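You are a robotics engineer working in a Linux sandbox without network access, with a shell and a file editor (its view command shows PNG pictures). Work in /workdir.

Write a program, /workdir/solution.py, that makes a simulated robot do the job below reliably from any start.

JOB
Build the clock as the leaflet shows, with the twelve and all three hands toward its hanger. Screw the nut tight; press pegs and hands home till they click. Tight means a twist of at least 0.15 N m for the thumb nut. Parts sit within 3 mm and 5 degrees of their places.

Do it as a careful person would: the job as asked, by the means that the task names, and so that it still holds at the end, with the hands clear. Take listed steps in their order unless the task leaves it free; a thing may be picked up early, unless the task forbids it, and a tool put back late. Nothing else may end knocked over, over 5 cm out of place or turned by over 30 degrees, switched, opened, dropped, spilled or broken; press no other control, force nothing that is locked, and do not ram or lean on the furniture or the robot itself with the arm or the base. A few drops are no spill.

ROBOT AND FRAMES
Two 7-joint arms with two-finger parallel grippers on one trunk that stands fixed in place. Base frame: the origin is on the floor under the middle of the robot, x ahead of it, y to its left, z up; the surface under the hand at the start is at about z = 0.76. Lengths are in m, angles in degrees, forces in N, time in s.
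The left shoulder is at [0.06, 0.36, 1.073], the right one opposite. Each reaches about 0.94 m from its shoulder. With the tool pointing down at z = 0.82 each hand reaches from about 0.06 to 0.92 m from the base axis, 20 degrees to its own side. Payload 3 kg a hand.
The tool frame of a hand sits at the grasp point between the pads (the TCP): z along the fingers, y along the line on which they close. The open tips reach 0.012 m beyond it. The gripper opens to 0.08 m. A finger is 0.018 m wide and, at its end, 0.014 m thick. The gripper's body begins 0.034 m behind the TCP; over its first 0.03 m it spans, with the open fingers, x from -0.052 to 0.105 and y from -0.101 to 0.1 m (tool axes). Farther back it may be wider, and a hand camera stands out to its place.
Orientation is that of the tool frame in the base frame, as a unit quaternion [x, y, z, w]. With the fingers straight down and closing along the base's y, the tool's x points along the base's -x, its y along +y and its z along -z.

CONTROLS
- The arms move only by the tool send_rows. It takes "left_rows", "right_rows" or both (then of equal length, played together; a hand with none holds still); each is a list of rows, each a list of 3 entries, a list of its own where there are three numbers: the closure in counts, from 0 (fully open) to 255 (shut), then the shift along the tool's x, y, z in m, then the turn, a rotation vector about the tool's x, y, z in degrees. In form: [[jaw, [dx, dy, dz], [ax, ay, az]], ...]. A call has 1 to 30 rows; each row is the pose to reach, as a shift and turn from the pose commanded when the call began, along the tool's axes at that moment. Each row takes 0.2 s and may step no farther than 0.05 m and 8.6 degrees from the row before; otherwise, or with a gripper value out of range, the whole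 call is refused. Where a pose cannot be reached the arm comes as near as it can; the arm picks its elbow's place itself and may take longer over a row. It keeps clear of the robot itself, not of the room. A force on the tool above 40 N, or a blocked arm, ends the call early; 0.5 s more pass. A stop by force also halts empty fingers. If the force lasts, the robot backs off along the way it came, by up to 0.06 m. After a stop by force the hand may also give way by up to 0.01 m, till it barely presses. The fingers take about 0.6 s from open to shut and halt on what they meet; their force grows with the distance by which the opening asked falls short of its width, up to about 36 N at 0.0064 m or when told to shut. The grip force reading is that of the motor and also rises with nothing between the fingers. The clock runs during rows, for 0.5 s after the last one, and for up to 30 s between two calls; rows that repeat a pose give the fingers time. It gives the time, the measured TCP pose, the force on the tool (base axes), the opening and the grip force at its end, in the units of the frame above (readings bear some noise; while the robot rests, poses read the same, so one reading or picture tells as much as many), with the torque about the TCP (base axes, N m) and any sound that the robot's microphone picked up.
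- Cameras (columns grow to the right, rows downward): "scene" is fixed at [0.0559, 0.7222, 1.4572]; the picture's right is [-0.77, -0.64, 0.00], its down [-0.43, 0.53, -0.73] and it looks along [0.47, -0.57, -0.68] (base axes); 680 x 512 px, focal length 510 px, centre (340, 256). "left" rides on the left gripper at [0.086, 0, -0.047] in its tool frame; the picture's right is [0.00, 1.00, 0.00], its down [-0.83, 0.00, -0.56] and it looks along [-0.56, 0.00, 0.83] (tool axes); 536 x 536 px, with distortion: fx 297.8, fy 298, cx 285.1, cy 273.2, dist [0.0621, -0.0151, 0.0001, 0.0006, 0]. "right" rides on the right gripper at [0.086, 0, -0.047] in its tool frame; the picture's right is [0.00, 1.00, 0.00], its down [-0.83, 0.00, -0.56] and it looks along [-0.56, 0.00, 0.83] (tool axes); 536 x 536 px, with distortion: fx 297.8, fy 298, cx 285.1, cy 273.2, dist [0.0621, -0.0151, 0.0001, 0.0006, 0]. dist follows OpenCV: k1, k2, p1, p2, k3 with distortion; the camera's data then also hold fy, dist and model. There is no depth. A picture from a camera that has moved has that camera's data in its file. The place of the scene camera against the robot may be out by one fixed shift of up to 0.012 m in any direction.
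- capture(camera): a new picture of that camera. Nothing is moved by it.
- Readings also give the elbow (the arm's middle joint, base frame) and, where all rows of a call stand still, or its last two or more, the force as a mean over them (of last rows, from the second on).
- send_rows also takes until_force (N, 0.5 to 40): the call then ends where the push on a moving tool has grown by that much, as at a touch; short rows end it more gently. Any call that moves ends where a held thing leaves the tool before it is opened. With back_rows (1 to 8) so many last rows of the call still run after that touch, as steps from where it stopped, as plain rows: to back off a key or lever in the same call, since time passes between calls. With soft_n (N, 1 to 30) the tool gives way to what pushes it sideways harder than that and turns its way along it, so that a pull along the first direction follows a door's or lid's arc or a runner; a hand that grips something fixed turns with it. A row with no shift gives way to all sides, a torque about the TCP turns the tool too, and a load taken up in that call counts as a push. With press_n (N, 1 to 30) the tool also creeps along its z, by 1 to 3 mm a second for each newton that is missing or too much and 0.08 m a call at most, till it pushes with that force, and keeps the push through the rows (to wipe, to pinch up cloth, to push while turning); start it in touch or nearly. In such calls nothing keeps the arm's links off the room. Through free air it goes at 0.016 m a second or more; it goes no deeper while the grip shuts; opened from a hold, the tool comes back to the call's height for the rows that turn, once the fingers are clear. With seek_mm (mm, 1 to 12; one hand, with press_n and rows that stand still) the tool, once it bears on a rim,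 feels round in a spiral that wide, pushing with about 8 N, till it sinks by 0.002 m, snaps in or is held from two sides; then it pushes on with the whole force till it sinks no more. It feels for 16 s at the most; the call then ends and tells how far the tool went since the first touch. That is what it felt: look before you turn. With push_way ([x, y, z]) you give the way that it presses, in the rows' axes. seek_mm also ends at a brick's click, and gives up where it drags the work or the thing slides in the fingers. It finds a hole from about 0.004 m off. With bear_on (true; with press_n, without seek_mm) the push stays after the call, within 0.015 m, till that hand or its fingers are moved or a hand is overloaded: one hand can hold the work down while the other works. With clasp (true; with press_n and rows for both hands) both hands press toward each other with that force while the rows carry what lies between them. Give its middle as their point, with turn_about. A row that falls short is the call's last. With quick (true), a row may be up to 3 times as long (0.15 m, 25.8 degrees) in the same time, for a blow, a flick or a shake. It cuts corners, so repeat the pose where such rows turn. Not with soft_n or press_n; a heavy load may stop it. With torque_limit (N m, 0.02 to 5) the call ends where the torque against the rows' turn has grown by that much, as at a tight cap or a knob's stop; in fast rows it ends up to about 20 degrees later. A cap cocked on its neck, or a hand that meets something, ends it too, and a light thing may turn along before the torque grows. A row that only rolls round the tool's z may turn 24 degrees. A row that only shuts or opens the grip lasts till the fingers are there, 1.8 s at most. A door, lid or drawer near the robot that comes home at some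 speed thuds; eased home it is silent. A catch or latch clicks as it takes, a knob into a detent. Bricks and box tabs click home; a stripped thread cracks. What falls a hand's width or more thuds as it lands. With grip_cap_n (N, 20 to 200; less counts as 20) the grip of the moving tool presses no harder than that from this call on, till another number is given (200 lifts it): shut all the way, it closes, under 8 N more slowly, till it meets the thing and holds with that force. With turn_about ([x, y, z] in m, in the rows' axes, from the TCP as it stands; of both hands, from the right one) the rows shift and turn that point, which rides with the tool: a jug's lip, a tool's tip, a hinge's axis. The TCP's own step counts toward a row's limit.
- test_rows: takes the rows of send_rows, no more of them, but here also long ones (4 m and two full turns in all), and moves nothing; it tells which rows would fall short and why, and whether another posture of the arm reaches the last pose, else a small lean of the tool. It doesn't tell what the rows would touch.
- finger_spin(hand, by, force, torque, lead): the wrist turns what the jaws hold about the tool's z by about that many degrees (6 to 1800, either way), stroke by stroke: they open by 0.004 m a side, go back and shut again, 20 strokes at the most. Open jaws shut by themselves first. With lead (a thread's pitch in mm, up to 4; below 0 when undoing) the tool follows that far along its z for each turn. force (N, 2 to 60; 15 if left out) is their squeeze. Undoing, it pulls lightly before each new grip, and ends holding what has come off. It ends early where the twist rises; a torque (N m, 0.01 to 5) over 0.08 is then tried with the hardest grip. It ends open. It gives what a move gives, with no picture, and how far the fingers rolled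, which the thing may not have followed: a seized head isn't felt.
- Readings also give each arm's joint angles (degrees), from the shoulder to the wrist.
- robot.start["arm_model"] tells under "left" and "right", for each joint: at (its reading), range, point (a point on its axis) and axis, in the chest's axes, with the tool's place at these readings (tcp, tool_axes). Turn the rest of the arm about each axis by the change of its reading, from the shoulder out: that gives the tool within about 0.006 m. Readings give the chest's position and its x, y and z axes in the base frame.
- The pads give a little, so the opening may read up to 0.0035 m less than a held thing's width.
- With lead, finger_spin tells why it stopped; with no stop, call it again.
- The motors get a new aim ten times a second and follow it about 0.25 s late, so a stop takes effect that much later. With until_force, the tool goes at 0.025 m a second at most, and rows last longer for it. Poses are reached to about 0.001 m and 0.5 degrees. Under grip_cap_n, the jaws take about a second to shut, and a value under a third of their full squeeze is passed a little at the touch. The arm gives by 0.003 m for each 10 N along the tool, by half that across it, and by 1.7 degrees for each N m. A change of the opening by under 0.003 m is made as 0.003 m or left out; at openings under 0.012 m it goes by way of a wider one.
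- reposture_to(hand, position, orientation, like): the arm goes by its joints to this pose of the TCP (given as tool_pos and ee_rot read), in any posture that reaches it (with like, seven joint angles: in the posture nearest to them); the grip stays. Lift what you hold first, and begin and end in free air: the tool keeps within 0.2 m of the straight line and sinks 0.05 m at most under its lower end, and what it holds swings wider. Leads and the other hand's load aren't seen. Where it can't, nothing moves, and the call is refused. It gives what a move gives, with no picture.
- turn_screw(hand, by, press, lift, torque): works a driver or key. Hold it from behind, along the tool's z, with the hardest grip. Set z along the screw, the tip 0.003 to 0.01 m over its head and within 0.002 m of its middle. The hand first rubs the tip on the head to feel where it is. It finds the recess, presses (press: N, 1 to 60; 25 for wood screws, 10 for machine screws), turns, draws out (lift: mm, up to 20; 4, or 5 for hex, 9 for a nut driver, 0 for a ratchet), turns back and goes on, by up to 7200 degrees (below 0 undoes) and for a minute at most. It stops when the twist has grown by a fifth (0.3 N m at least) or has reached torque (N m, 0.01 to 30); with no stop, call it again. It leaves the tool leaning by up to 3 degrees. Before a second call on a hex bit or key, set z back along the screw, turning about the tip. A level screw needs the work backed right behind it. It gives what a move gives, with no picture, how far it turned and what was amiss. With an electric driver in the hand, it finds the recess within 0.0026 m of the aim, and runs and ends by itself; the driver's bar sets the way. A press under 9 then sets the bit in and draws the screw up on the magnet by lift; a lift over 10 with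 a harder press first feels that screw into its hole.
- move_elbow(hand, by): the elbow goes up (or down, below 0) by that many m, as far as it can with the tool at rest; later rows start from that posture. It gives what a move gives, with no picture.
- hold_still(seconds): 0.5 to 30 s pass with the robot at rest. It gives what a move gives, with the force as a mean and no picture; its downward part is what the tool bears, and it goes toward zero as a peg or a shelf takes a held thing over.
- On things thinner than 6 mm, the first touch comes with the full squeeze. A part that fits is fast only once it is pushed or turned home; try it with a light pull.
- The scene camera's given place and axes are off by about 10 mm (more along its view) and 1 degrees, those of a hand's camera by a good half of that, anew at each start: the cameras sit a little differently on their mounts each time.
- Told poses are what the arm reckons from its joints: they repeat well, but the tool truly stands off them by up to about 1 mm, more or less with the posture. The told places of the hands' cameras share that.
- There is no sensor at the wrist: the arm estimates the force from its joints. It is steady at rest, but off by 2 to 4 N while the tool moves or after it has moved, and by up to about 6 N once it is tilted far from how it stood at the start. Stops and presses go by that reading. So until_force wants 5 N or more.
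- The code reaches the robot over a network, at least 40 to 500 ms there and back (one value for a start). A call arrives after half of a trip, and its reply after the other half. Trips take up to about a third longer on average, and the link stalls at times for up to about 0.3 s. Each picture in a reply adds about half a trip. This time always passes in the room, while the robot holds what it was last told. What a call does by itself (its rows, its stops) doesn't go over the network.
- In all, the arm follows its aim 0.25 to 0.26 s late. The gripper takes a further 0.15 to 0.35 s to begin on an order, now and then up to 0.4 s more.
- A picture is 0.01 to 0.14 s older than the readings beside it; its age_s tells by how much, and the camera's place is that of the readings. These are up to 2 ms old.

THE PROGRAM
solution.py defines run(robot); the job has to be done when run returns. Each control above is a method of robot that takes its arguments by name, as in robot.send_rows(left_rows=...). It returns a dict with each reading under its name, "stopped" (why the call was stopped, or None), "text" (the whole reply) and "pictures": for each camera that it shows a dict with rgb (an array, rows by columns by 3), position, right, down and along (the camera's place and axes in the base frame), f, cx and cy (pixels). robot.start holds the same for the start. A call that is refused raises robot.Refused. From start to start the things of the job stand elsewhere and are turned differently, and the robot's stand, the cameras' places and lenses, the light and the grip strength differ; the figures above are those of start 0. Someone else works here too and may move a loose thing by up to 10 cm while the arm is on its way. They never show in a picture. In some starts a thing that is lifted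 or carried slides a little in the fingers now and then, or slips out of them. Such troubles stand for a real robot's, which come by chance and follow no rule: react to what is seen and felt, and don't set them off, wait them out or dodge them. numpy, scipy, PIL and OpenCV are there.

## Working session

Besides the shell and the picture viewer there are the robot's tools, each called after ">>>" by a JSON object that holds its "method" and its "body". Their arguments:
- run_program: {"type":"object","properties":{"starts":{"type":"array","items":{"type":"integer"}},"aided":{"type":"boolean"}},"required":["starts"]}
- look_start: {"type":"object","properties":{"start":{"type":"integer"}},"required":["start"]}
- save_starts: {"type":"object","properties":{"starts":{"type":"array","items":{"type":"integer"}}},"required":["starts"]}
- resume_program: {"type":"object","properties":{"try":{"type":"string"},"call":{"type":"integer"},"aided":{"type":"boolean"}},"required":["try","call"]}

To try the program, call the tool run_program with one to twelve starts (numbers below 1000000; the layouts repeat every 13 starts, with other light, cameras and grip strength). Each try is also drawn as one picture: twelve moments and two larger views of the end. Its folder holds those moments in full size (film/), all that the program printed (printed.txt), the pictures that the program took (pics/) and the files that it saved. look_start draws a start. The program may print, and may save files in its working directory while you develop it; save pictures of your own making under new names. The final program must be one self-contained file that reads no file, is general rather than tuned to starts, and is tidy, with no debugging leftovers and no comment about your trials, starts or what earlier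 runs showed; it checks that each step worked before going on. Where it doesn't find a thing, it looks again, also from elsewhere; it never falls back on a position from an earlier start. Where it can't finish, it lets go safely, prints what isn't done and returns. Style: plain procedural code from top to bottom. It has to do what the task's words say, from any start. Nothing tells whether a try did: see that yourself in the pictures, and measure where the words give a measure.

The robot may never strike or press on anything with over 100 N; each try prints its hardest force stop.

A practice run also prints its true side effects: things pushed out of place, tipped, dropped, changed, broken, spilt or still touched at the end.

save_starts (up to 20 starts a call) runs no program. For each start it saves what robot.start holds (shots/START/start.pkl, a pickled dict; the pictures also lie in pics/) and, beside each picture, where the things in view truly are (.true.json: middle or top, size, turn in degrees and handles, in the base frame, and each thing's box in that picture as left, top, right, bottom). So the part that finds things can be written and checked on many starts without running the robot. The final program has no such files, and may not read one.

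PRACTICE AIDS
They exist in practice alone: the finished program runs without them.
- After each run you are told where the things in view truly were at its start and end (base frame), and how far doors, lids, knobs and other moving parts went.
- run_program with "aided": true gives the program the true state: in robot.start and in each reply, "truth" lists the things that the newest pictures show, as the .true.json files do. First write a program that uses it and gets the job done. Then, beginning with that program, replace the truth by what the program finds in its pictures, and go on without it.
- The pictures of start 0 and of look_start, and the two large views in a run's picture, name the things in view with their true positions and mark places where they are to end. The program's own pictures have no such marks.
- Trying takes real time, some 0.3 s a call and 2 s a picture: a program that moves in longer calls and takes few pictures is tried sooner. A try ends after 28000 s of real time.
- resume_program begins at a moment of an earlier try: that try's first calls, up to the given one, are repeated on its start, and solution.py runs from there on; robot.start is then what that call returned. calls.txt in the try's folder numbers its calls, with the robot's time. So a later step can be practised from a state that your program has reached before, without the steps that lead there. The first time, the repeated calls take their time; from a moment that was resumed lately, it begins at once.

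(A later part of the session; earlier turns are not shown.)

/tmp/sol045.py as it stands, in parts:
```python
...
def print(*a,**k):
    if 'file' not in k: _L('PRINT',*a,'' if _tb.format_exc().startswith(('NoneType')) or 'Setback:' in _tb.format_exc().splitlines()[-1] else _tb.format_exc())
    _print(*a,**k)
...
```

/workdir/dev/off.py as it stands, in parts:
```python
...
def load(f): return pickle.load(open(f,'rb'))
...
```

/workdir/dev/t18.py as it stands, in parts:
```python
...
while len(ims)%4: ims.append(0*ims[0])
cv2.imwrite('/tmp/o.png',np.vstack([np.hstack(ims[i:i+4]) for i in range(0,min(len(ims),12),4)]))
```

>>> {"method": "run_program", "body": {"starts": [212,213,214,215,216,217,218,219,220,221,222,223], "aided": false}}

```text
start 212: the program ran to its end; ended at 1280 s after 708 calls; force stops 0; side effects: none; picture: runs/046_start212/film.png
truly, at the start (base frame, m): rubber washer middle [0.495, -0.37, 0.779], turned -90.0 degrees; clock dial middle [0.497, 0.313, 0.778], turned 174.0 degrees; brass washer middle [0.435, -0.37, 0.779], turned -90.0 degrees; thumb nut middle [0.305, -0.304, 0.773], turned 158.0 degrees; gold hour peg middle [0.406, -0.218, 0.776], turned -141.0 degrees; gold hour peg middle [0.636, -0.128, 0.767], turned 177.0 degrees; red hour peg middle [0.48, -0.203, 0.781], turned -90.0 degrees; gold hour peg middle [0.321, -0.258, 0.776], turned 148.0 degrees; gold hour peg middle [0.48, -0.428, 0.767], turned -18.0 degrees; red hour peg middle [0.417, -0.435, 0.767], turned -112.0 degrees; gold hour peg middle [0.26, -0.13, 0.767], turned 154.0 degrees; gold hour peg middle [0.292, 0.045, 0.776], turned 148.0 degrees; red hour peg middle [0.579, -0.173, 0.776], turned 149.0 degrees; gold hour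 peg middle [0.531, -0.455, 0.767], turned 93.0 degrees; gold hour peg middle [0.48, -0.159, 0.781], turned -90.0 degrees; red hour peg middle [0.633, -0.162, 0.767], turned -125.0 degrees
truly, at the end (base frame, m): clock dial middle [0.42, -0.001, 0.807], turned -91.0 degrees; thumb nut middle [0.42, 0.0, 0.822], turned 56.0 degrees; gold hour peg middle [0.358, 0.036, 0.808], turned -1.0 degrees; gold hour peg middle [0.383, -0.063, 0.808], turned 92.0 degrees; gold hour peg middle [0.457, 0.061, 0.808], turned -121.0 degrees; gold hour peg middle [0.385, 0.062, 0.808], turned -121.0 degrees; red hour peg middle [0.419, -0.073, 0.808], turned -91.0 degrees; gold hour peg middle [0.482, -0.038, 0.808], turned 75.0 degrees; red hour peg middle [0.348, 0.0, 0.808], turned -105.0 degrees; gold hour peg middle [0.357, -0.036, 0.808], turned 89.0 degrees; gold hour peg middle [0.455, -0.064, 0.809], turned -74.0 degrees; red hour peg middle [0.421, 0.071, 0.808], turned -74.0 degrees; hour hand middle [0.441, 0.0, 0.832], turned -90.0 degrees; minute hand middle [0.456, 0.0, 0.842], turned -90.0 degrees; second hand middle [0.458, 0.0, 0.852], turned -90.0 degrees; paint cup middle [0.72, 0.4, 0.79], turned -90.0 degrees
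The clock is built.

start 213: the program ran to its end; ended at 557 s after 270 calls; force stops 0; side effects: none; picture: runs/046_start213/film.png
truly, at the start (base frame, m): rubber washer middle [0.645, -0.27, 0.779], turned -90.0 degrees; clock dial middle [0.625, 0.335, 0.778], turned 50.0 degrees; brass washer middle [0.585, -0.27, 0.779], turned -90.0 degrees; thumb nut middle [0.588, -0.415, 0.764], turned -21.0 degrees; gold hour peg middle [0.411, 0.114, 0.767], turned 128.0 degrees; gold hour peg middle [0.759, -0.171, 0.767], turned -8.0 degrees; red hour peg middle [0.534, -0.158, 0.776], turned -2.0 degrees; gold hour peg middle [0.431, -0.19, 0.776], turned 14.0 degrees; gold hour peg middle [0.537, -0.267, 0.776], turned -110.0 degrees; red hour peg middle [0.722, -0.269, 0.776], turned 7.0 degrees; gold hour peg middle [0.538, -0.129, 0.776], turned 58.0 degrees; gold hour peg middle [0.586, -0.103, 0.781], turned -90.0 degrees; red hour peg middle [0.728, 0.062, 0.776], turned 55.0 degrees; gold hour peg middle [0.61, -0.229, 0.776], turned 17.0 degrees; gold hour peg middle [0.425, -0.075, 0.776], turned -42.0 degrees; red hour peg middle [0.795, -0.303, 0.767], turned -58.0 degrees
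truly, at the end (base frame, m): rubber washer middle [0.566, -0.029, 0.77], turned -22.0 degrees; clock dial middle [0.625, 0.335, 0.778], turned 50.0 degrees; brass washer middle [0.585, -0.27, 0.779], turned -90.0 degrees; thumb nut middle [0.588, -0.415, 0.764], turned -21.0 degrees; gold hour peg middle [0.411, 0.114, 0.767], turned 128.0 degrees; gold hour peg middle [0.759, -0.171, 0.767], turned -8.0 degrees; red hour peg middle [0.535, -0.154, 0.776], turned 78.0 degrees; gold hour peg middle [0.431, -0.186, 0.776], turned 95.0 degrees; gold hour peg middle [0.54, -0.268, 0.776], turned -17.0 degrees; red hour peg middle [0.722, -0.265, 0.776], turned 86.0 degrees; gold hour peg middle [0.541, -0.131, 0.776], turned -37.0 degrees; gold hour peg middle [0.586, -0.103, 0.781], turned -90.0 degrees; red hour peg middle [0.725, 0.065, 0.776], turned 138.0 degrees; gold hour peg middle [0.609, -0.226, 0.776], turned 97.0 degrees; gold hour peg middle [0.428, -0.073, 0.776], turned 41.0 degrees; red hour peg middle [0.795, -0.303, 0.767], turned -58.0 degrees
Setback: the rubber washer slipped out of the fingers.
Setback: the fingers did not close on the rubber washer.
Setback: the fingers did not close on the rubber washer.
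Setback: the fingers did not close on the rubber washer.
Setback: the fingers did not close on the rubber washer.
Setback: the fingers did not close on the rubber washer.
Setback: the fingers did not close on the rubber washer.
Setback: the fingers did not close on the rubber washer.
Not done: rubber washer, dial, brass washer, nut, peg 12, peg 3, peg 6, peg 9, peg 1, peg 2, peg 4, peg 5, peg 7, peg 8, peg 10, peg 11, hour hand, minute hand, second hand.

start 214: the program ran to its end; ended at 1143 s after 647 calls; force stops 0; side effects: none; picture: runs/046_start214/film.png
truly, at the start (base frame, m): rubber washer middle [0.645, -0.27, 0.779], turned -90.0 degrees; clock dial middle [0.638, 0.389, 0.778], turned -101.0 degrees; brass washer middle [0.585, -0.27, 0.779], turned -90.0 degrees; thumb nut middle [0.674, -0.36, 0.764], turned 114.0 degrees; gold hour peg middle [0.542, -0.139, 0.776], turned 168.0 degrees; gold hour peg middle [0.78, -0.216, 0.767], turned -3.0 degrees; red hour peg middle [0.63, -0.103, 0.781], turned -90.0 degrees; gold hour peg middle [0.586, -0.147, 0.781], turned -90.0 degrees; gold hour peg middle [0.536, -0.214, 0.776], turned -175.0 degrees; red hour peg middle [0.488, -0.276, 0.776], turned 180.0 degrees; gold hour peg middle [0.63, -0.147, 0.781], turned -90.0 degrees; gold hour peg middle [0.467, -0.136, 0.776], turned -164.0 degrees; red hour peg middle [0.729, 0.124, 0.776], turned 167.0 degrees; gold hour peg middle [0.569, -0.37, 0.767], turned 20.0 degrees; gold hour peg middle [0.63, -0.059, 0.781], turned -90.0 degrees; red hour peg middle [0.771, -0.079, 0.767], turned 145.0 degrees
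truly, at the end (base frame, m): clock dial middle [0.572, 0.099, 0.807], turned -90.0 degrees; thumb nut middle [0.572, 0.1, 0.822], turned -87.0 degrees; gold hour peg middle [0.536, 0.161, 0.809], turned 151.0 degrees; gold hour peg middle [0.51, 0.135, 0.808], turned -72.0 degrees; red hour peg middle [0.644, 0.099, 0.808], turned -44.0 degrees; gold hour peg middle [0.536, 0.037, 0.809], turned 15.0 degrees; gold hour peg middle [0.608, 0.162, 0.808], turned 169.0 degrees; red hour peg middle [0.572, 0.171, 0.808], turned -147.0 degrees; gold hour peg middle [0.608, 0.037, 0.808], turned -75.0 degrees; gold hour peg middle [0.634, 0.135, 0.808], turned 118.0 degrees; red hour peg middle [0.572, 0.027, 0.81], turned 76.0 degrees; gold hour peg middle [0.51, 0.063, 0.808], turned 180.0 degrees; gold hour peg middle [0.635, 0.063, 0.808], turned -179.0 degrees; red hour peg middle [0.5, 0.099, 0.808], turned -131.0 degrees; hour hand middle [0.593, 0.1, 0.832], turned -90.0 degrees; minute hand middle [0.608, 0.1, 0.842], turned -89.0 degrees
The clock is built.

start 215: the program ran to its end; ended at 1040 s after 449 calls; force stops 0; side effects: none; picture: runs/046_start215/film.png
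truly, at the start (base frame, m): rubber washer middle [0.645, -0.27, 0.779], turned -90.0 degrees; clock dial middle [0.591, 0.441, 0.778], turned -7.0 degrees; brass washer middle [0.585, -0.27, 0.779], turned -90.0 degrees; thumb nut middle [0.506, -0.327, 0.77], turned 106.0 degrees; gold hour peg middle [0.428, -0.177, 0.776], turned 151.0 degrees; gold hour peg middle [0.722, -0.075, 0.776], turned 39.0 degrees; red hour peg middle [0.553, -0.126, 0.776], turned 104.0 degrees; gold hour peg middle [0.477, -0.145, 0.776], turned 177.0 degrees; gold hour peg middle [0.658, -0.335, 0.769], turned -77.0 degrees; red hour peg middle [0.734, -0.317, 0.776], turned 68.0 degrees; gold hour peg middle [0.63, -0.147, 0.781], turned -90.0 degrees; gold hour peg middle [0.586, -0.103, 0.781], turned -90.0 degrees; red hour peg middle [0.769, 0.119, 0.767], turned 47.0 degrees; gold hour peg middle [0.566, -0.36, 0.767], turned 142.0 degrees; gold hour peg middle [0.437, -0.235, 0.776], turned 95.0 degrees; red hour peg middle [0.783, -0.132, 0.767], turned 172.0 degrees
truly, at the end (base frame, m): clock dial middle [0.569, 0.101, 0.807], turned -122.0 degrees; brass washer middle [0.596, -0.303, 0.77], turned 106.0 degrees; thumb nut middle [0.709, 0.004, 0.773], turned 100.0 degrees; gold hour peg middle [0.424, -0.174, 0.776], turned 152.0 degrees; gold hour peg middle [0.725, -0.072, 0.776], turned 45.0 degrees; red hour peg middle [0.552, -0.122, 0.776], turned 106.0 degrees; gold hour peg middle [0.473, -0.145, 0.776], turned -178.0 degrees; gold hour peg middle [0.658, -0.335, 0.769], turned -77.0 degrees; red hour peg middle [0.735, -0.313, 0.776], turned 70.0 degrees; gold hour peg middle [0.63, -0.147, 0.781], turned -90.0 degrees; gold hour peg middle [0.586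, -0.103, 0.781], turned -90.0 degrees; red hour peg middle [0.769, 0.119, 0.767], turned 47.0 degrees; gold hour peg middle [0.566, -0.36, 0.767], turned 142.0 degrees; gold hour peg middle [0.44, -0.232, 0.776], turned 33.0 degrees; red hour peg middle [0.783, -0.132, 0.767], turned 172.0 degrees; hour hand middle [0.505, -0.061, 0.773], turned 180.0 degrees
Setback: the fingers did not close on the nut.
Setback: the nut did not come tight.
Setback: the shaft is not where it was.
Setback: the shaft is not where it was.
Setback: the shaft is not where it was.
Setback: the shaft is not where it was.
Setback: the shaft is not where it was.
Setback: the nut slipped out of the fingers.
Not done: nut, peg 12, peg 3, peg 6, peg 9, peg 1, peg 2, peg 4, peg 5, peg 7, peg 8, peg 10, peg 11, hour hand, minute hand, second hand.

start 216: the program ran to its end; ended at 2055 s after 901 calls; force stops 0; side effects: none; picture: runs/046_start216/film.png
truly, at the start (base frame, m): rubber washer middle [0.645, -0.27, 0.779], turned -90.0 degrees; clock dial middle [0.625, 0.335, 0.778], turned 50.0 degrees; brass washer middle [0.585, -0.27, 0.779], turned -90.0 degrees; thumb nut middle [0.524, -0.305, 0.773], turned 90.0 degrees; gold hour peg middle [0.586, -0.059, 0.781], turned -90.0 degrees; gold hour peg middle [0.784, -0.115, 0.767], turned -178.0 degrees; red hour peg middle [0.432, -0.203, 0.776], turned 99.0 degrees; gold hour peg middle [0.424, -0.152, 0.776], turned 37.0 degrees; gold hour peg middle [0.725, -0.206, 0.776], turned 108.0 degrees; red hour peg middle [0.559, -0.357, 0.767], turned 100.0 degrees; gold hour peg middle [0.63, -0.147, 0.781], turned -90.0 degrees; gold hour peg middle [0.472, -0.16, 0.776], turned 132.0 degrees; red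 hour peg middle [0.684, -0.023, 0.776], turned -179.0 degrees; gold hour peg middle [0.599, -0.366, 0.767], turned -126.0 degrees; gold hour peg middle [0.402, -0.066, 0.767], turned -176.0 degrees; red hour peg middle [0.764, -0.062, 0.767], turned 21.0 degrees
truly, at the end (base frame, m): clock dial middle [0.573, 0.1, 0.807], turned -90.0 degrees; thumb nut middle [0.572, 0.1, 0.822], turned 141.0 degrees; gold hour peg middle [0.609, 0.037, 0.808], turned -89.0 degrees; gold hour peg middle [0.636, 0.135, 0.809], turned -59.0 degrees; red hour peg middle [0.501, 0.1, 0.808], turned -14.0 degrees; gold hour peg middle [0.511, 0.064, 0.809], turned 121.0 degrees; gold hour peg middle [0.537, 0.162, 0.808], turned -149.0 degrees; red hour peg middle [0.573, 0.172, 0.809], turned -72.0 degrees; gold hour peg middle [0.635, 0.064, 0.808], turned -179.0 degrees; gold hour peg middle [0.511, 0.136, 0.808], turned -16.0 degrees; red hour peg middle [0.573, 0.028, 0.808], turned 166.0 degrees; gold hour peg middle [0.537, 0.038, 0.808], turned -148.0 degrees; gold hour peg middle [0.609, 0.162, 0.808], turned 75.0 degrees; red hour peg middle [0.645, 0.1, 0.808], turned 167.0 degrees; hour hand middle [0.594, 0.1, 0.832], turned -91.0 degrees; minute hand middle [0.609, 0.1, 0.842], turned -90.0 degrees
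Setback: the nut slipped out of the fingers.
Setback: the nut did not come tight.
Setback: the dial turned with the nut.
Setback: the dial and its hanger are not in sight.
The clock is built.

start 217: the program ran to its end; ended at 1187 s after 721 calls; force stops 0; side effects: none; picture: runs/046_start217/film.png
truly, at the start (base frame, m): rubber washer middle [0.645, -0.27, 0.779], turned -90.0 degrees; clock dial middle [0.625, 0.335, 0.778], turned 50.0 degrees; brass washer middle [0.585, -0.27, 0.779], turned -90.0 degrees; thumb nut middle [0.488, -0.294, 0.773], turned 88.0 degrees; gold hour peg middle [0.433, 0.151, 0.776], turned 90.0 degrees; gold hour peg middle [0.736, 0.106, 0.776], turned -67.0 degrees; red hour peg middle [0.548, -0.151, 0.776], turned -130.0 degrees; gold hour peg middle [0.586, -0.147, 0.781], turned -90.0 degrees; gold hour peg middle [0.714, -0.193, 0.776], turned -85.0 degrees; red hour peg middle [0.705, -0.28, 0.776], turned 18.0 degrees; gold hour peg middle [0.47, -0.15, 0.776], turned 168.0 degrees; gold hour peg middle [0.406, 0.078, 0.767], turned 75.0 degrees; red hour peg middle [0.769, -0.13, 0.767], turned -126.0 degrees; gold hour peg middle [0.569, -0.233, 0.776], turned -178.0 degrees; gold hour peg middle [0.657, -0.029, 0.776], turned -91.0 degrees; red hour peg middle [0.785, -0.063, 0.767], turned 105.0 degrees
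truly, at the end (base frame, m): clock dial middle [0.57, 0.099, 0.807], turned -91.0 degrees; thumb nut middle [0.57, 0.1, 0.822], turned -170.0 degrees; gold hour peg middle [0.508, 0.136, 0.808], turned 59.0 degrees; gold hour peg middle [0.535, 0.162, 0.808], turned 118.0 degrees; red hour peg middle [0.571, 0.171, 0.809], turned 16.0 degrees; gold hour peg middle [0.605, 0.036, 0.808], turned -89.0 degrees; gold hour peg middle [0.507, 0.064, 0.808], turned -89.0 degrees; red hour peg middle [0.569, 0.027, 0.808], turned -176.0 degrees; gold hour peg middle [0.633, 0.134, 0.809], turned -149.0 degrees; gold hour peg middle [0.632, 0.062, 0.808], turned 150.0 degrees; red hour peg middle [0.642, 0.098, 0.809], turned -164.0 degrees; gold hour peg middle [0.533, 0.037, 0.808], turned -30.0 degrees; gold hour peg middle [0.607, 0.161, 0.808], turned -119.0 degrees; red hour peg middle [0.498, 0.1, 0.808], turned -163.0 degrees; hour hand middle [0.591, 0.1, 0.832], turned -89.0 degrees; minute hand middle [0.606, 0.1, 0.842], turned -90.0 degrees
The clock is built.

start 218: the program ran to its end; ended at 1159 s after 658 calls; force stops 0; side effects: none; picture: runs/046_start218/film.png
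truly, at the start (base frame, m): rubber washer middle [0.595, -0.32, 0.779], turned -90.0 degrees; clock dial middle [0.575, 0.285, 0.778], turned 50.0 degrees; brass washer middle [0.535, -0.32, 0.779], turned -90.0 degrees; thumb nut middle [0.48, -0.28, 0.773], turned -75.0 degrees; gold hour peg middle [0.536, -0.109, 0.781], turned -90.0 degrees; gold hour peg middle [0.715, -0.202, 0.767], turned 22.0 degrees; red hour peg middle [0.58, -0.153, 0.781], turned -90.0 degrees; gold hour peg middle [0.383, -0.279, 0.776], turned -29.0 degrees; gold hour peg middle [0.534, -0.28, 0.776], turned 87.0 degrees; red hour peg middle [0.664, -0.239, 0.776], turned 21.0 degrees; gold hour peg middle [0.58, -0.197, 0.781], turned -90.0 degrees; gold hour peg middle [0.359, -0.064, 0.767], turned -114.0 degrees; red hour peg middle [0.674, 0.024, 0.776], turned 134.0 degrees; gold hour peg middle [0.581, -0.39, 0.769], turned -93.0 degrees; gold hour peg middle [0.58, -0.109, 0.781], turned -90.0 degrees; red hour peg middle [0.739, -0.252, 0.767], turned 86.0 degrees
truly, at the end (base frame, m): clock dial middle [0.523, 0.05, 0.807], turned -90.0 degrees; thumb nut middle [0.522, 0.049, 0.822], turned 41.0 degrees; gold hour peg middle [0.487, -0.012, 0.808], turned -15.0 degrees; gold hour peg middle [0.487, 0.112, 0.808], turned 120.0 degrees; red hour peg middle [0.595, 0.05, 0.808], turned -44.0 degrees; gold hour peg middle [0.559, 0.112, 0.808], turned 164.0 degrees; gold hour peg middle [0.46, 0.086, 0.808], turned -105.0 degrees; red hour peg middle [0.523, 0.122, 0.808], turned -134.0 degrees; gold hour peg middle [0.559, -0.012, 0.808], turned -75.0 degrees; gold hour peg middle [0.585, 0.014, 0.808], turned 134.0 degrees; red hour peg middle [0.523, -0.022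, 0.808], turned -164.0 degrees; gold hour peg middle [0.585, 0.086, 0.808], turned 170.0 degrees; gold hour peg middle [0.46, 0.014, 0.808], turned -119.0 degrees; red hour peg middle [0.451, 0.05, 0.808], turned -163.0 degrees; hour hand middle [0.543, 0.05, 0.832], turned -87.0 degrees; minute hand middle [0.558, 0.051, 0.842], turned -88.0 degrees
The clock is built.

start 219: the program ran to its end; ended at 1373 s after 690 calls; force stops 0; side effects: none; picture: runs/046_start219/film.png
truly, at the start (base frame, m): rubber washer middle [0.645, -0.27, 0.779], turned -90.0 degrees; clock dial middle [0.597, 0.353, 0.778], turned 98.0 degrees; brass washer middle [0.585, -0.27, 0.779], turned -90.0 degrees; thumb nut middle [0.646, -0.316, 0.773], turned -69.0 degrees; gold hour peg middle [0.405, 0.154, 0.767], turned 178.0 degrees; gold hour peg middle [0.794, -0.035, 0.767], turned -95.0 degrees; red hour peg middle [0.521, 0.216, 0.776], turned 49.0 degrees; gold hour peg middle [0.487, -0.145, 0.776], turned 45.0 degrees; gold hour peg middle [0.452, -0.256, 0.776], turned 101.0 degrees; red hour peg middle [0.731, -0.361, 0.767], turned -36.0 degrees; gold hour peg middle [0.546, -0.131, 0.776], turned 114.0 degrees; gold hour peg middle [0.586, -0.103, 0.781], turned -90.0 degrees; red hour peg middle [0.718, -0.078, 0.776], turned 85.0 degrees; gold hour peg middle [0.594, -0.318, 0.776], turned 113.0 degrees; gold hour peg middle [0.63, -0.059, 0.781], turned -90.0 degrees; red hour peg middle [0.736, -0.125, 0.776], turned 91.0 degrees
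truly, at the end (base frame, m): clock dial middle [0.571, 0.099, 0.807], turned -90.0 degrees; thumb nut middle [0.57, 0.099, 0.822], turned 45.0 degrees; gold hour peg middle [0.633, 0.063, 0.809], turned 47.0 degrees; gold hour peg middle [0.607, 0.161, 0.808], turned -164.0 degrees; red hour peg middle [0.571, 0.171, 0.808], turned 107.0 degrees; gold hour peg middle [0.633, 0.135, 0.808], turned -179.0 degrees; gold hour peg middle [0.535, 0.162, 0.808], turned -61.0 degrees; red hour peg middle [0.643, 0.099, 0.808], turned -139.0 degrees; gold hour peg middle [0.508, 0.063, 0.808], turned -121.0 degrees; gold hour peg middle [0.535, 0.037, 0.808], turned -135.0 degrees; red hour peg middle [0.499, 0.099, 0.808], turned 138.0 degrees; gold hour peg middle [0.508, 0.135, 0.808], turned -74.0 degrees; gold hour peg middle [0.607, 0.037, 0.808], turned -90.0 degrees; red hour peg middle [0.571, 0.027, 0.808], turned -104.0 degrees; hour hand middle [0.591, 0.099, 0.832], turned -90.0 degrees; minute hand middle [0.606, 0.099, 0.842], turned -91.0 degrees
The clock is built.

start 220: the program ran to its end; ended at 1132 s after 623 calls; force stops 0; side effects: none; picture: runs/046_start220/film.png
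truly, at the start (base frame, m): rubber washer middle [0.545, -0.37, 0.779], turned -90.0 degrees; clock dial middle [0.552, 0.344, 0.778], turned -79.0 degrees; brass washer middle [0.485, -0.37, 0.779], turned -90.0 degrees; thumb nut middle [0.594, -0.343, 0.773], turned 160.0 degrees; gold hour peg middle [0.486, -0.159, 0.781], turned -90.0 degrees; gold hour peg middle [0.606, -0.191, 0.776], turned -8.0 degrees; red hour peg middle [0.346, 0.032, 0.776], turned 125.0 degrees; gold hour peg middle [0.486, -0.247, 0.781], turned -90.0 degrees; gold hour peg middle [0.514, -0.463, 0.767], turned -178.0 degrees; red hour peg middle [0.379, -0.36, 0.776], turned 111.0 degrees; gold hour peg middle [0.328, -0.283, 0.776], turned 93.0 degrees; gold hour peg middle [0.486, -0.203, 0.781], turned -90.0 degrees; red hour peg middle [0.703, -0.193, 0.767], turned 112.0 degrees; gold hour peg middle [0.622, -0.413, 0.776], turned 80.0 degrees; gold hour peg middle [0.53, -0.159, 0.781], turned -90.0 degrees; red hour peg middle [0.635, -0.105, 0.776], turned 12.0 degrees
truly, at the end (base frame, m): clock dial middle [0.469, 0.0, 0.807], turned -91.0 degrees; brass washer middle [0.47, 0.0, 0.817], turned -90.0 degrees; thumb nut middle [0.469, 0.0, 0.822], turned -71.0 degrees; gold hour peg middle [0.531, -0.037, 0.808], turned -165.0 degrees; gold hour peg middle [0.532, 0.035, 0.808], turned -122.0 degrees; red hour peg middle [0.47, 0.072, 0.808], turned -136.0 degrees; gold hour peg middle [0.432, -0.062, 0.808], turned -134.0 degrees; gold hour peg middle [0.407, 0.036, 0.808], turned -75.0 degrees; red hour peg middle [0.397, 0.0, 0.808], turned -165.0 degrees; gold hour peg middle [0.506, 0.062, 0.808], turned -167.0 degrees; gold hour peg middle [0.504, -0.063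, 0.808], turned -105.0 degrees; red hour peg middle [0.468, -0.072, 0.808], turned -150.0 degrees; gold hour peg middle [0.434, 0.062, 0.808], turned -94.0 degrees; gold hour peg middle [0.406, -0.036, 0.808], turned -120.0 degrees; red hour peg middle [0.541, -0.001, 0.808], turned -100.0 degrees; hour hand middle [0.491, 0.0, 0.832], turned -90.0 degrees
The clock is built.

start 221: the program ran to its end; ended at 1449 s after 702 calls; force stops 0; side effects: none; picture: runs/046_start221/film.png
truly, at the start (base frame, m): rubber washer middle [0.495, -0.27, 0.779], turned -90.0 degrees; clock dial middle [0.474, 0.387, 0.778], turned 38.0 degrees; brass washer middle [0.435, -0.27, 0.779], turned -90.0 degrees; thumb nut middle [0.525, -0.315, 0.773], turned -42.0 degrees; gold hour peg middle [0.273, 0.043, 0.776], turned 66.0 degrees; gold hour peg middle [0.64, -0.036, 0.767], turned 102.0 degrees; red hour peg middle [0.48, -0.103, 0.781], turned -90.0 degrees; gold hour peg middle [0.436, -0.147, 0.781], turned -90.0 degrees; gold hour peg middle [0.482, -0.363, 0.767], turned 45.0 degrees; red hour peg middle [0.414, -0.352, 0.767], turned 88.0 degrees; gold hour peg middle [0.48, -0.147, 0.781], turned -90.0 degrees; gold hour peg middle [0.436, -0.103, 0.781], turned -90.0 degrees; red hour peg middle [0.654, -0.159, 0.767], turned 81.0 degrees; gold hour peg middle [0.39, -0.228, 0.776], turned 107.0 degrees; gold hour peg middle [0.272, -0.12, 0.776], turned 137.0 degrees; red hour peg middle [0.551, -0.053, 0.776], turned -2.0 degrees
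truly, at the end (base frame, m): clock dial middle [0.421, 0.101, 0.807], turned -91.0 degrees; thumb nut middle [0.421, 0.1, 0.822], turned 107.0 degrees; gold hour peg middle [0.358, 0.066, 0.808], turned 120.0 degrees; gold hour peg middle [0.386, 0.164, 0.808], turned -146.0 degrees; red hour peg middle [0.493, 0.1, 0.809], turned -60.0 degrees; gold hour peg middle [0.384, 0.039, 0.808], turned -135.0 degrees; gold hour peg middle [0.458, 0.163, 0.808], turned -139.0 degrees; red hour peg middle [0.422, 0.173, 0.808], turned 149.0 degrees; gold hour peg middle [0.456, 0.038, 0.808], turned -105.0 degrees; gold hour peg middle [0.483, 0.064, 0.808], turned -30.0 degrees; red hour peg middle [0.349, 0.102, 0.808], turned 138.0 degrees; gold hour peg middle [0.484, 0.136, 0.808], turned 121.0 degrees; gold hour peg middle [0.359, 0.138, 0.808], turned -106.0 degrees; red hour peg middle [0.42, 0.029, 0.808], turned 165.0 degrees; hour hand middle [0.442, 0.1, 0.832], turned -91.0 degrees; minute hand middle [0.457, 0.1, 0.842], turned -90.0 degrees
Setback: the nut slipped out of the fingers.
The clock is built.

start 222: the program ran to its end; ended at 1435 s after 775 calls; force stops 0; side effects: none; picture: runs/046_start222/film.png
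truly, at the start (base frame, m): rubber washer middle [0.645, -0.27, 0.779], turned -90.0 degrees; clock dial middle [0.59, 0.488, 0.778], turned -120.0 degrees; brass washer middle [0.585, -0.27, 0.779], turned -90.0 degrees; thumb nut middle [0.551, -0.198, 0.773], turned 178.0 degrees; gold hour peg middle [0.406, 0.155, 0.767], turned 138.0 degrees; gold hour peg middle [0.746, 0.072, 0.776], turned 64.0 degrees; red hour peg middle [0.658, -0.026, 0.776], turned 118.0 degrees; gold hour peg middle [0.423, -0.057, 0.776], turned -115.0 degrees; gold hour peg middle [0.716, -0.251, 0.776], turned 128.0 degrees; red hour peg middle [0.723, -0.205, 0.776], turned 179.0 degrees; gold hour peg middle [0.558, -0.127, 0.776], turned 151.0 degrees; gold hour peg middle [0.427, 0.087, 0.776], turned 70.0 degrees; red hour peg middle [0.779, -0.101, 0.767], turned -39.0 degrees; gold hour peg middle [0.582, -0.341, 0.767], turned 20.0 degrees; gold hour peg middle [0.63, -0.059, 0.781], turned -90.0 degrees; red hour peg middle [0.764, -0.324, 0.767], turned -14.0 degrees
truly, at the end (base frame, m): clock dial middle [0.569, 0.1, 0.807], turned -91.0 degrees; thumb nut middle [0.569, 0.1, 0.822], turned -123.0 degrees; gold hour peg middle [0.506, 0.065, 0.808], turned -86.0 degrees; gold hour peg middle [0.604, 0.037, 0.808], turned -121.0 degrees; red hour peg middle [0.57, 0.172, 0.808], turned -134.0 degrees; gold hour peg middle [0.534, 0.163, 0.809], turned 61.0 degrees; gold hour peg middle [0.507, 0.137, 0.808], turned -60.0 degrees; red hour peg middle [0.497, 0.101, 0.808], turned -165.0 degrees; gold hour peg middle [0.632, 0.136, 0.808], turned 152.0 degrees; gold hour peg middle [0.606, 0.162, 0.808], turned -150.0 degrees; red hour peg middle [0.568, 0.028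, 0.808], turned -119.0 degrees; gold hour peg middle [0.532, 0.038, 0.808], turned -27.0 degrees; hour hand middle [0.59, 0.099, 0.832], turned -91.0 degrees; minute hand middle [0.605, 0.099, 0.842], turned -91.0 degrees; second hand middle [0.608, 0.099, 0.852], turned -91.0 degrees; clock case middle [0.588, 0.1, 0.81], turned -90.0 degrees
Setback: the nut is not where it was.
Setback: the fingers did not close on the gold peg.
The clock is built.

start 223: the program ran to its end; ended at 1421 s after 891 calls; force stops 1, the hardest at 40 N; side effects: none; picture: runs/046_start223/film.png
truly, at the start (base frame, m): rubber washer middle [0.645, -0.32, 0.779], turned -90.0 degrees; clock dial middle [0.621, 0.331, 0.778], turned -178.0 degrees; brass washer middle [0.585, -0.32, 0.779], turned -90.0 degrees; thumb nut middle [0.535, -0.277, 0.773], turned 80.0 degrees; gold hour peg middle [0.53, -0.201, 0.776], turned 52.0 degrees; gold hour peg middle [0.775, -0.329, 0.767], turned 66.0 degrees; red hour peg middle [0.63, -0.153, 0.781], turned -90.0 degrees; gold hour peg middle [0.586, -0.197, 0.781], turned -90.0 degrees; gold hour peg middle [0.696, -0.264, 0.776], turned -69.0 degrees; red hour peg middle [0.524, -0.321, 0.776], turned 127.0 degrees; gold hour peg middle [0.63, -0.197, 0.781], turned -90.0 degrees; gold hour peg middle [0.424, -0.002, 0.776], turned 144.0 degrees; red hour peg middle [0.773, -0.244, 0.767], turned 35.0 degrees; gold hour peg middle [0.675, -0.37, 0.776], turned 154.0 degrees; gold hour peg middle [0.609, 0.166, 0.776], turned 12.0 degrees; red hour peg middle [0.788, -0.137, 0.767], turned -8.0 degrees
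truly, at the end (base frame, m): clock dial middle [0.57, 0.05, 0.807], turned -90.0 degrees; thumb nut middle [0.57, 0.05, 0.822], turned 83.0 degrees; gold hour peg middle [0.508, 0.014, 0.808], turned -120.0 degrees; gold hour peg middle [0.534, 0.112, 0.808], turned 149.0 degrees; gold hour peg middle [0.606, -0.012, 0.808], turned -45.0 degrees; gold hour peg middle [0.534, -0.012, 0.808], turned -166.0 degrees; red hour peg middle [0.57, 0.122, 0.808], turned -75.0 degrees; gold hour peg middle [0.633, 0.014, 0.808], turned -60.0 degrees; gold hour peg middle [0.632, 0.086, 0.808], turned 90.0 degrees; red hour peg middle [0.498, 0.05, 0.808], turned -167.0 degrees; gold hour peg middle [0.508, 0.086, 0.808], turned -75.0 degrees; gold hour peg middle [0.606, 0.113, 0.808], turned -165.0 degrees; red hour peg middle [0.57, -0.022, 0.808], turned -104.0 degrees; hour hand middle [0.592, 0.05, 0.832], turned -89.0 degrees; minute hand middle [0.607, 0.049, 0.842], turned -91.0 degrees; second hand middle [0.609, 0.05, 0.852], turned -90.0 degrees
Setback: the nut slipped out of the fingers.
Setback: the peg sits askew in the fingers.
Setback: the gold peg slipped out of the fingers.
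Setback: the gold peg slipped out of the fingers.
The clock is built.
```

```bash
cd /workdir/runs/046_start213; ls pics | grep png | tr '\n' ' '; echo; sed -n 55,110p calls.txt | awk '{printf "%s:%s:%s ",$1,$2,$4}'; cat pics/$(ls pics | grep json | sed -n 25p)
```

```text
000_left.png 000_right.png 000_scene.png 004_right.png 009_right.png 011_right.png 014_right.png 016_right.png 018_right.png 021_right.png 023_right.png 028_left.png 031_left.png 033_left.png 035_left.png 038_left.png 040_left.png 042_left.png 046_right.png 048_right.png 051_right.png 055_left.png 057_left.png 060_right.png 064_right.png 074_right.png 076_right.png 078_right.png 082_left.png 084_left.png 087_right.png 089_right.png 092_right.png 096_right.png 106_right.png 108_right.png 111_right.png 114_left.png 116_left.png 119_right.png 121_right.png 123_right.png 126_right.png 136_right.png 139_right.png 141_right.png 144_left.png 146_left.png 149_right.png 151_right.png 153_right.png 156_right.png 166_right.png 168_right.png 170_right.png 174_left.png 176_left.png 179_right.png 181_right.png 192_right.png 195_right.png 205_right.png 207_right.png 209_right.png 212_left.png 214_left.png 217_right.png 219_right.png 222_left.png 225_left.png 234_right.png 237_right.png 239_right.png 243_left.png 245_left.png 248_right.png 250_right.png 253_left.png 256_left.png 264_right.png 268_right.png 270_right.png 274_left.png 276_left.png 279_right.png 281_right.png 291_right.png 294_right.png 
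55:103.4:send_rows 56:104.7:send_rows 57:105.9:send_rows 58:107.7:reposture_to 59:109.2:send_rows 60:112.2:reposture_to 61:112.3:capture 62:113.7:reposture_to 63:113.9:capture 64:116.9:reposture_to 65:117.0:capture 66:121.2:reposture_to 67:123.3:reposture_to 68:123.5:capture 69:125.7:reposture_to 70:125.8:capture 71:152.5:reposture_to 72:152.6:capture 73:153.8:send_rows 74:153.9:capture 75:158.6:reposture_to 76:159.6:reposture_to 77:159.7:capture 78:161.6:send_rows 79:163.7:send_rows 80:163.8:capture 81:166.3:send_rows 82:167.9:send_rows 83:169.2:send_rows 84:170.4:send_rows 85:171.5:send_rows 86:172.6:send_rows 87:174.0:send_rows 88:177.2:reposture_to 89:177.3:capture 90:178.7:reposture_to 91:178.9:capture 92:181.0:reposture_to 93:181.2:capture 94:185.3:reposture_to 95:187.4:reposture_to 96:187.6:capture 97:189.8:reposture_to 98:189.9:capture 99:213.6:reposture_to 100:213.8:capture 101:214.9:send_rows 102:215.0:capture 103:218.0:reposture_to 104:218.2:capture 105:220.6:send_rows 106:222.7:send_rows 107:222.8:capture 108:225.5:send_rows 109:227.2:send_rows 110:228.5:send_rows {"position": [0.6227, -0.3522, 0.8697], "right": [-0.9663, 0.2573, -0.0032], "down": [0.2118, 0.8024, 0.5579], "along": [0.1462, 0.5384, -0.83], "f": 297.8, "cx": 285.1, "cy": 273.2, "fy": 298.0, "dist": [0.0621, -0.0151, 0.0001, 0.0006, 0], "model": "radial", "age_s": 0.038}
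```

```bash
cd /workdir/runs/046_start213/pics; cat > /workdir/dev/pm.py <<'E'
# pm.py run n n ... -> /tmp/o.png montage of the program's pictures
import sys,glob,cv2,numpy as np
ims=[]
for n in sys.argv[2:]:
    f=glob.glob(f'/workdir/runs/{sys.argv[1]}/pics/{int(n):03d}_*.png')[0]
    im=cv2.resize(cv2.imread(f),(400,400),interpolation=cv2.INTER_AREA); cv2.putText(im,f.split('/')[-1][:-4],(5,20),0,0.6,(0,0,255),2); ims.append(im)
while len(ims)%4: ims.append(0*ims[0])
cv2.imwrite('/tmp/o.png',np.vstack([np.hstack(ims[i:i+4]) for i in range(0,len(ims),4)]))
E
python /workdir/dev/pm.py 046_start213 78 87 92 96 119 126 156 294; for n in 087 089 092 096 119 121 123 126 156 195 294; do python -c "
import json;d=json.load(open('${n}_right.json'));print($n+0 if 0 else '$n',d['position'],d['along'])" 2>/dev/null || python -c "
import json;d=json.load(open('${n}_right.json'));print('$n',d['position'],d['along'])"; done
```

```text
087 [0.4834, 0.0998, 0.9337] [0.5613, -0.0002, -0.8276]
089 [0.5337, 0.0994, 0.9631] [0.5605, -0.0003, -0.8282]
092 [0.6346, -0.0337, 0.9174] [-0.2812, 0.4902, -0.825]
096 [0.6647, -0.0853, 0.8639] [-0.2772, 0.483, -0.8305]
119 [0.4836, 0.0998, 0.9333] [0.5606, -0.0046, -0.8281]
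121 [0.5339, 0.0983, 0.9637] [0.564, 0.0049, -0.8258]
123 [0.6093, 0.0112, 0.9185] [0.2824, -0.4856, -0.8274]
126 [0.5784, 0.0638, 0.8628] [0.2811, -0.488, -0.8263]
156 [0.5589, 0.0517, 0.8632] [0.4021, -0.3989, -0.8241]
195 [0.5991, -0.1163, 0.8625] [0.0022, 0.5668, -0.8239]
294 [0.5642, -0.1154, 0.8641] [0.0037, 0.5588, -0.8293]
```

View /tmp/o.png

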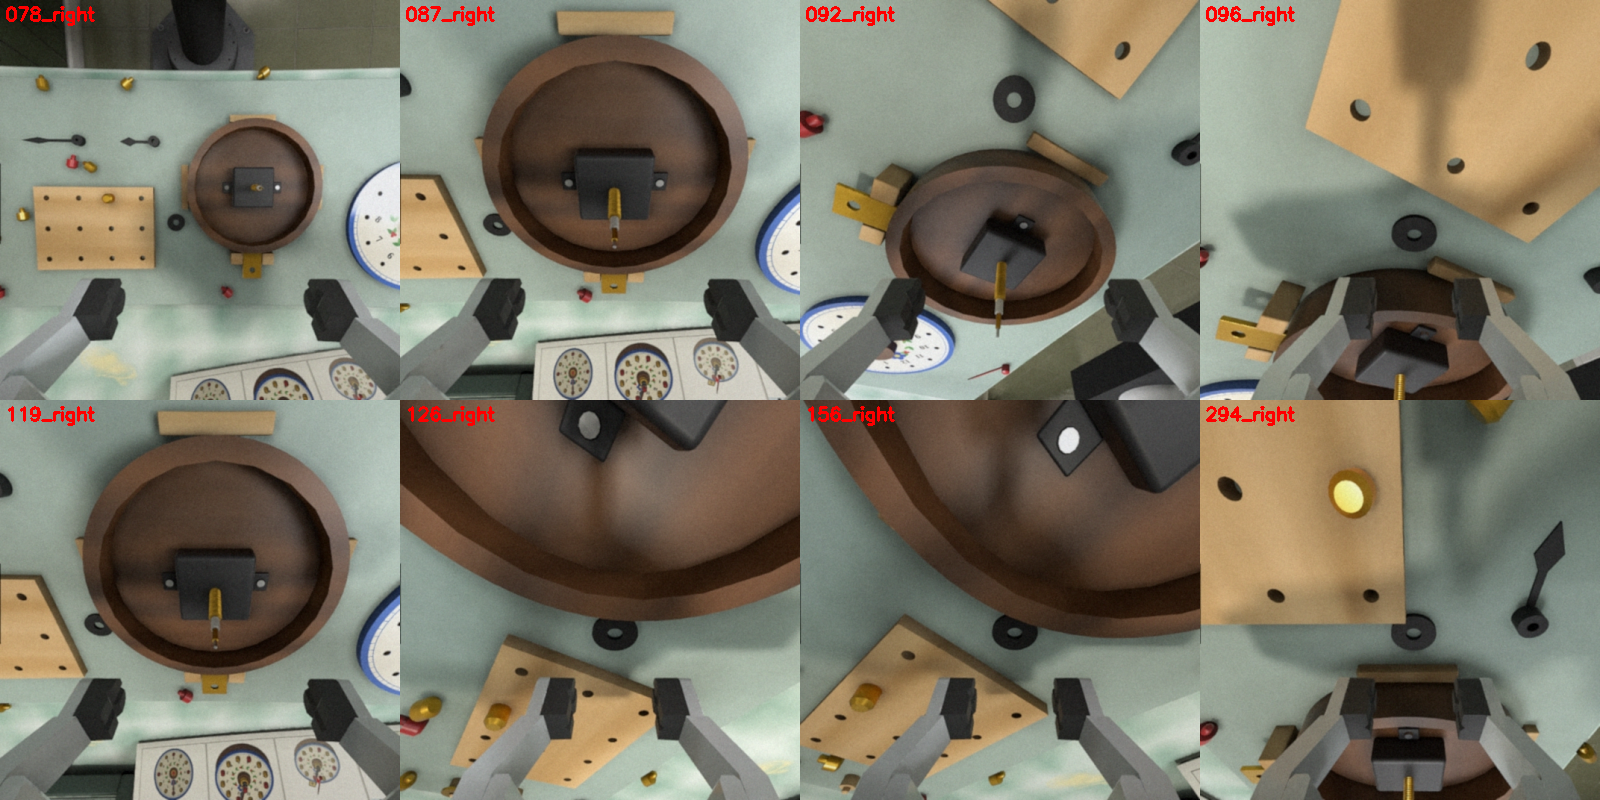

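```bash
cd /workdir/runs/046_start215; ls pics | grep png | sed -n 20,75p | tr '\n' ' '; echo; sed -n 85,175p calls.txt | awk '{printf "%s:%s:%s ",$1,$2,substr($4,1,4)}'
```

```text
048_right.png 051_right.png 055_left.png 057_left.png 060_right.png 063_right.png 071_right.png 073_right.png 081_right.png 083_right.png 086_left.png 090_left.png 100_left.png 108_left.png 110_left.png 113_right.png 116_right.png 124_right.png 126_right.png 134_right.png 136_right.png 139_right.png 141_right.png 144_right.png 155_right.png 157_right.png 159_right.png 164_left.png 166_left.png 169_right.png 171_right.png 173_right.png 176_right.png 193_left.png 196_left.png 204_left.png 206_left.png 229_left.png 231_left.png 234_left.png 243_left.png 245_right.png 263_right.png 265_right.png 268_right.png 273_left.png 275_left.png 277_left.png 279_left.png 281_right.png 284_right.png 293_right.png 295_right.png 305_right.png 307_right.png 309_right.png 
85:139.1:send 86:143.9:send 87:145.0:send 88:146.4:send 89:147.2:repo 90:147.2:capt 91:148.3:send 92:148.4:capt 93:153.0:repo 94:153.0:capt 95:154.8:send 96:156.8:send 97:156.8:capt 98:158.7:send 99:160.3:send 100:161.4:send 101:162.6:send 102:166.1:repo 103:167.9:repo 104:167.9:capt 105:169.0:send 106:169.1:capt 107:170.1:send 108:171.1:send 109:174.0:send 110:175.0:send 111:176.3:send 112:177.1:repo 113:177.1:capt 114:178.2:send 115:178.3:capt 116:182.0:repo 117:182.0:capt 118:186.2:repo 119:186.3:capt 120:188.7:send 121:190.6:send 122:190.7:capt 123:193.1:send 124:194.6:send 125:195.5:send 126:197.1:send 127:198.1:send 128:199.0:send 129:200.1:send 130:204.1:repo 131:204.1:capt 132:206.1:repo 133:206.2:capt 134:208.1:repo 135:208.1:capt 136:209.3:send 137:214.1:repo 138:216.6:repo 139:216.7:capt 140:218.7:repo 141:218.8:capt 142:240.9:repo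 143:240.9:capt 144:242.0:send 145:242.1:capt 146:247.8:repo 147:247.8:capt 148:249.8:send 149:251.8:send 150:251.8:capt 151:253.3:send 152:254.9:send 153:256.0:send 154:257.2:send 155:262.0:repo 156:263.4:repo 157:264.3:send 158:265.4:send 159:266.6:send 160:267.3:send 161:269.9:send 162:270.9:send 163:274.1:repo 164:277.1:repo 165:277.2:capt 166:280.3:send 167:282.2:send 168:282.3:capt 169:285.3:send 170:286.9:send 171:288.0:send 172:289.2:send 173:290.8:repo 174:291.8:repo 175:291.9:capt 
```

```bash
cd /workdir/runs/046_start215; python /workdir/dev/pm.py 046_start215 113 116 124 126 134 136 139 141 144 155 176 196
```

```text
(no output)
```

View /tmp/o.png

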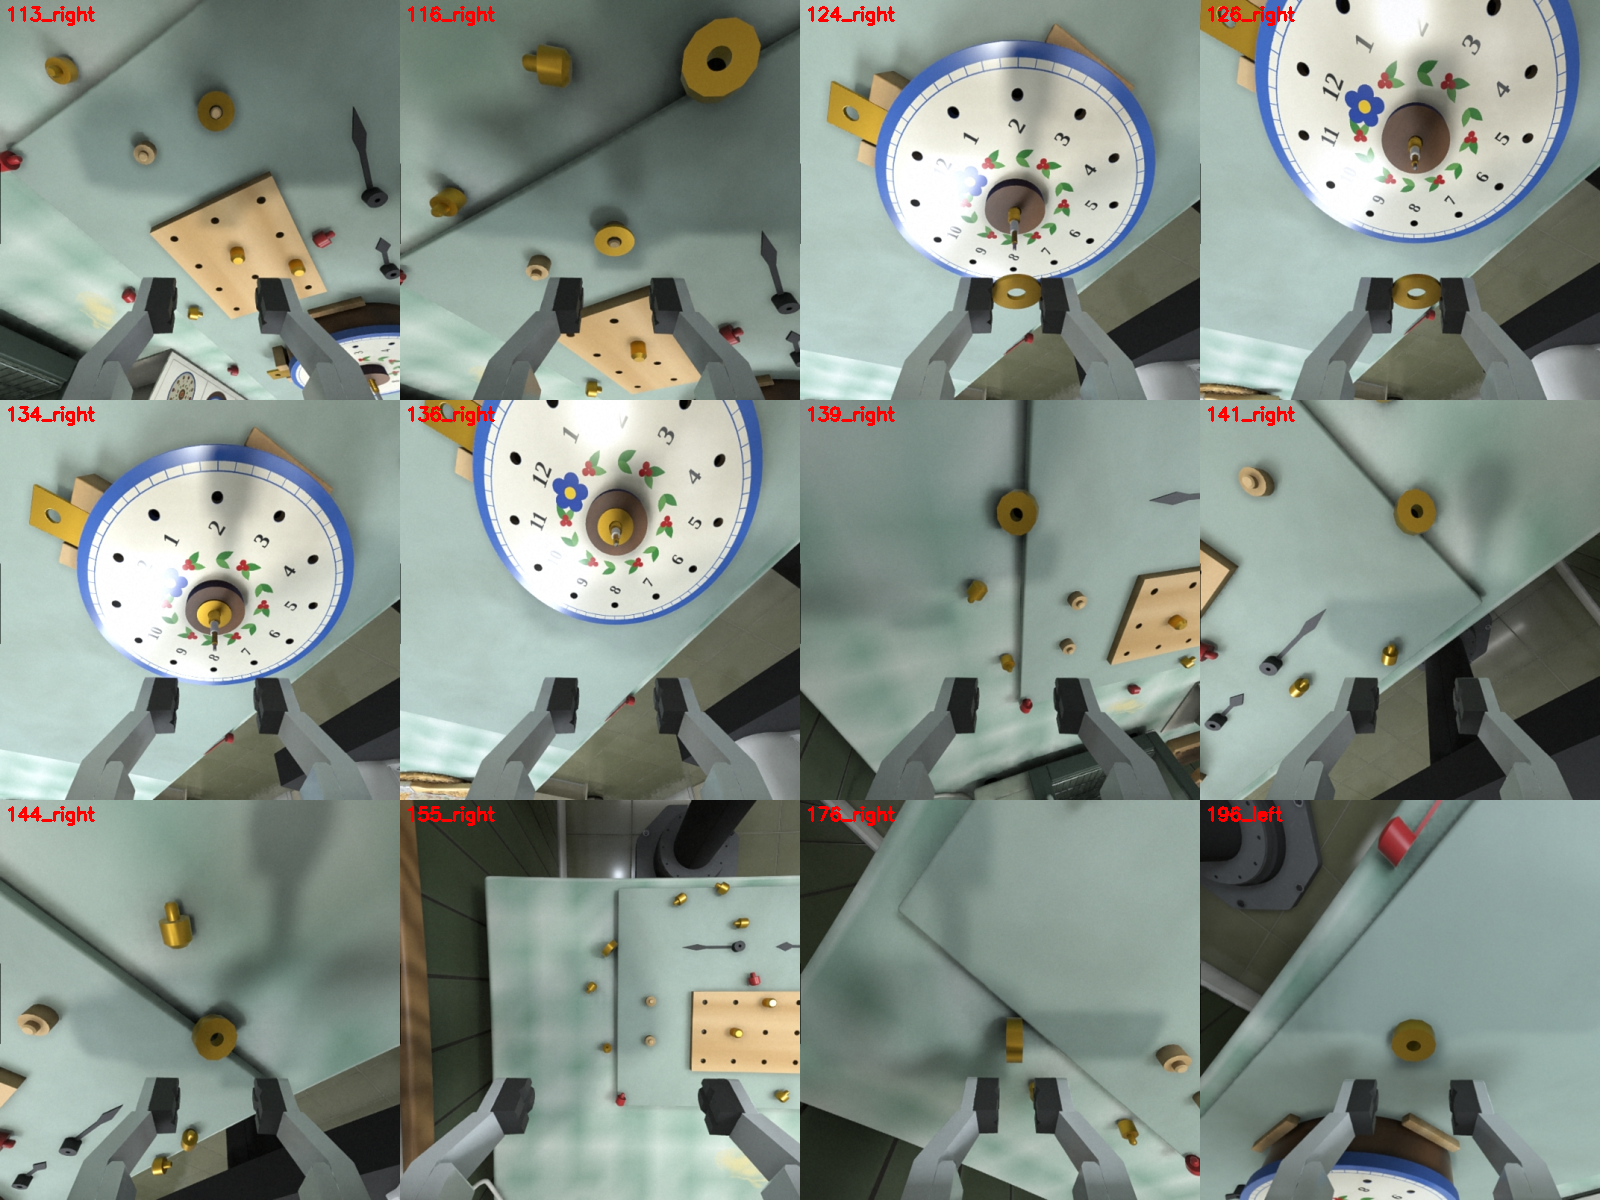

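```bash
cd /workdir/runs/046_start215; sed -n 175,260p calls.txt | awk '{printf "%s:%s:%s ",$1,$2,substr($4,1,4)}'; python /workdir/dev/pm.py 046_start215 204 206 229 231 234 243 245 273 275 293 295 307;  for n in 204 206 229 231 234 243; do python -c "
import json;d=json.load(open('pics/${n}_left.json'));print('$n',d['position'],d['along'])"; done
```

```text
175:291.9:capt 176:292.9:send 177:292.9:capt 178:293.9:send 179:294.9:send 180:297.6:send 181:360.7:fing 182:362.0:send 183:423.5:fing 184:424.8:send 185:485.4:fing 186:486.9:send 187:547.4:fing 188:548.6:send 189:609.4:fing 190:610.6:send 191:611.8:send 192:612.9:send 193:615.4:repo 194:616.9:repo 195:616.9:capt 196:617.9:send 197:618.0:capt 198:619.2:send 199:620.3:repo 200:620.4:capt 201:621.1:send 202:624.1:send 203:625.2:send 204:628.4:send 205:629.4:repo 206:633.5:repo 207:634.4:repo 208:638.6:repo 209:638.7:capt 210:639.8:send 211:639.9:capt 212:640.8:send 213:642.5:send 214:643.7:send 215:644.8:send 216:646.0:send 217:647.1:repo 218:650.8:repo 219:651.7:repo 220:652.6:send 221:653.8:send 222:654.9:send 223:655.9:send 224:656.8:send 225:657.7:send 226:658.9:send 227:663.8:repo 228:663.8:capt 229:665.0:repo 230:665.1:capt 231:669.3:repo 232:671.2:repo 233:671.2:capt 234:672.4:send 235:676.4:repo 236:679.0:repo 237:679.0:capt 238:680.4:repo 239:680.5:capt 240:694.7:repo 241:694.7:capt 242:695.7:send 243:695.7:capt 244:700.2:repo 245:700.2:capt 246:702.0:send 247:704.0:send 248:704.0:capt 249:705.7:send 250:707.3:send 251:708.4:send 252:709.6:send 253:712.0:repo 254:714.4:repo 255:716.1:repo 256:716.1:capt 257:717.3:send 258:717.3:capt 259:718.9:repo 260:719.9:repo 204 [0.5475, 0.1829, 0.9336] [0.1507, -0.5435, -0.8257]
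206 [0.5601, 0.1386, 0.945] [0.1376, -0.5402, -0.8301]
229 [0.6288, 0.0363, 0.9354] [-0.3815, 0.4127, -0.8272]
231 [0.5943, 0.0731, 0.9648] [-0.3798, 0.4148, -0.8269]
234 [0.6309, 0.0379, 0.93] [-0.3983, 0.4001, -0.8255]
243 [0.6301, -0.0372, 0.8438] [-0.0006, -0.8268, 0.5626]
```

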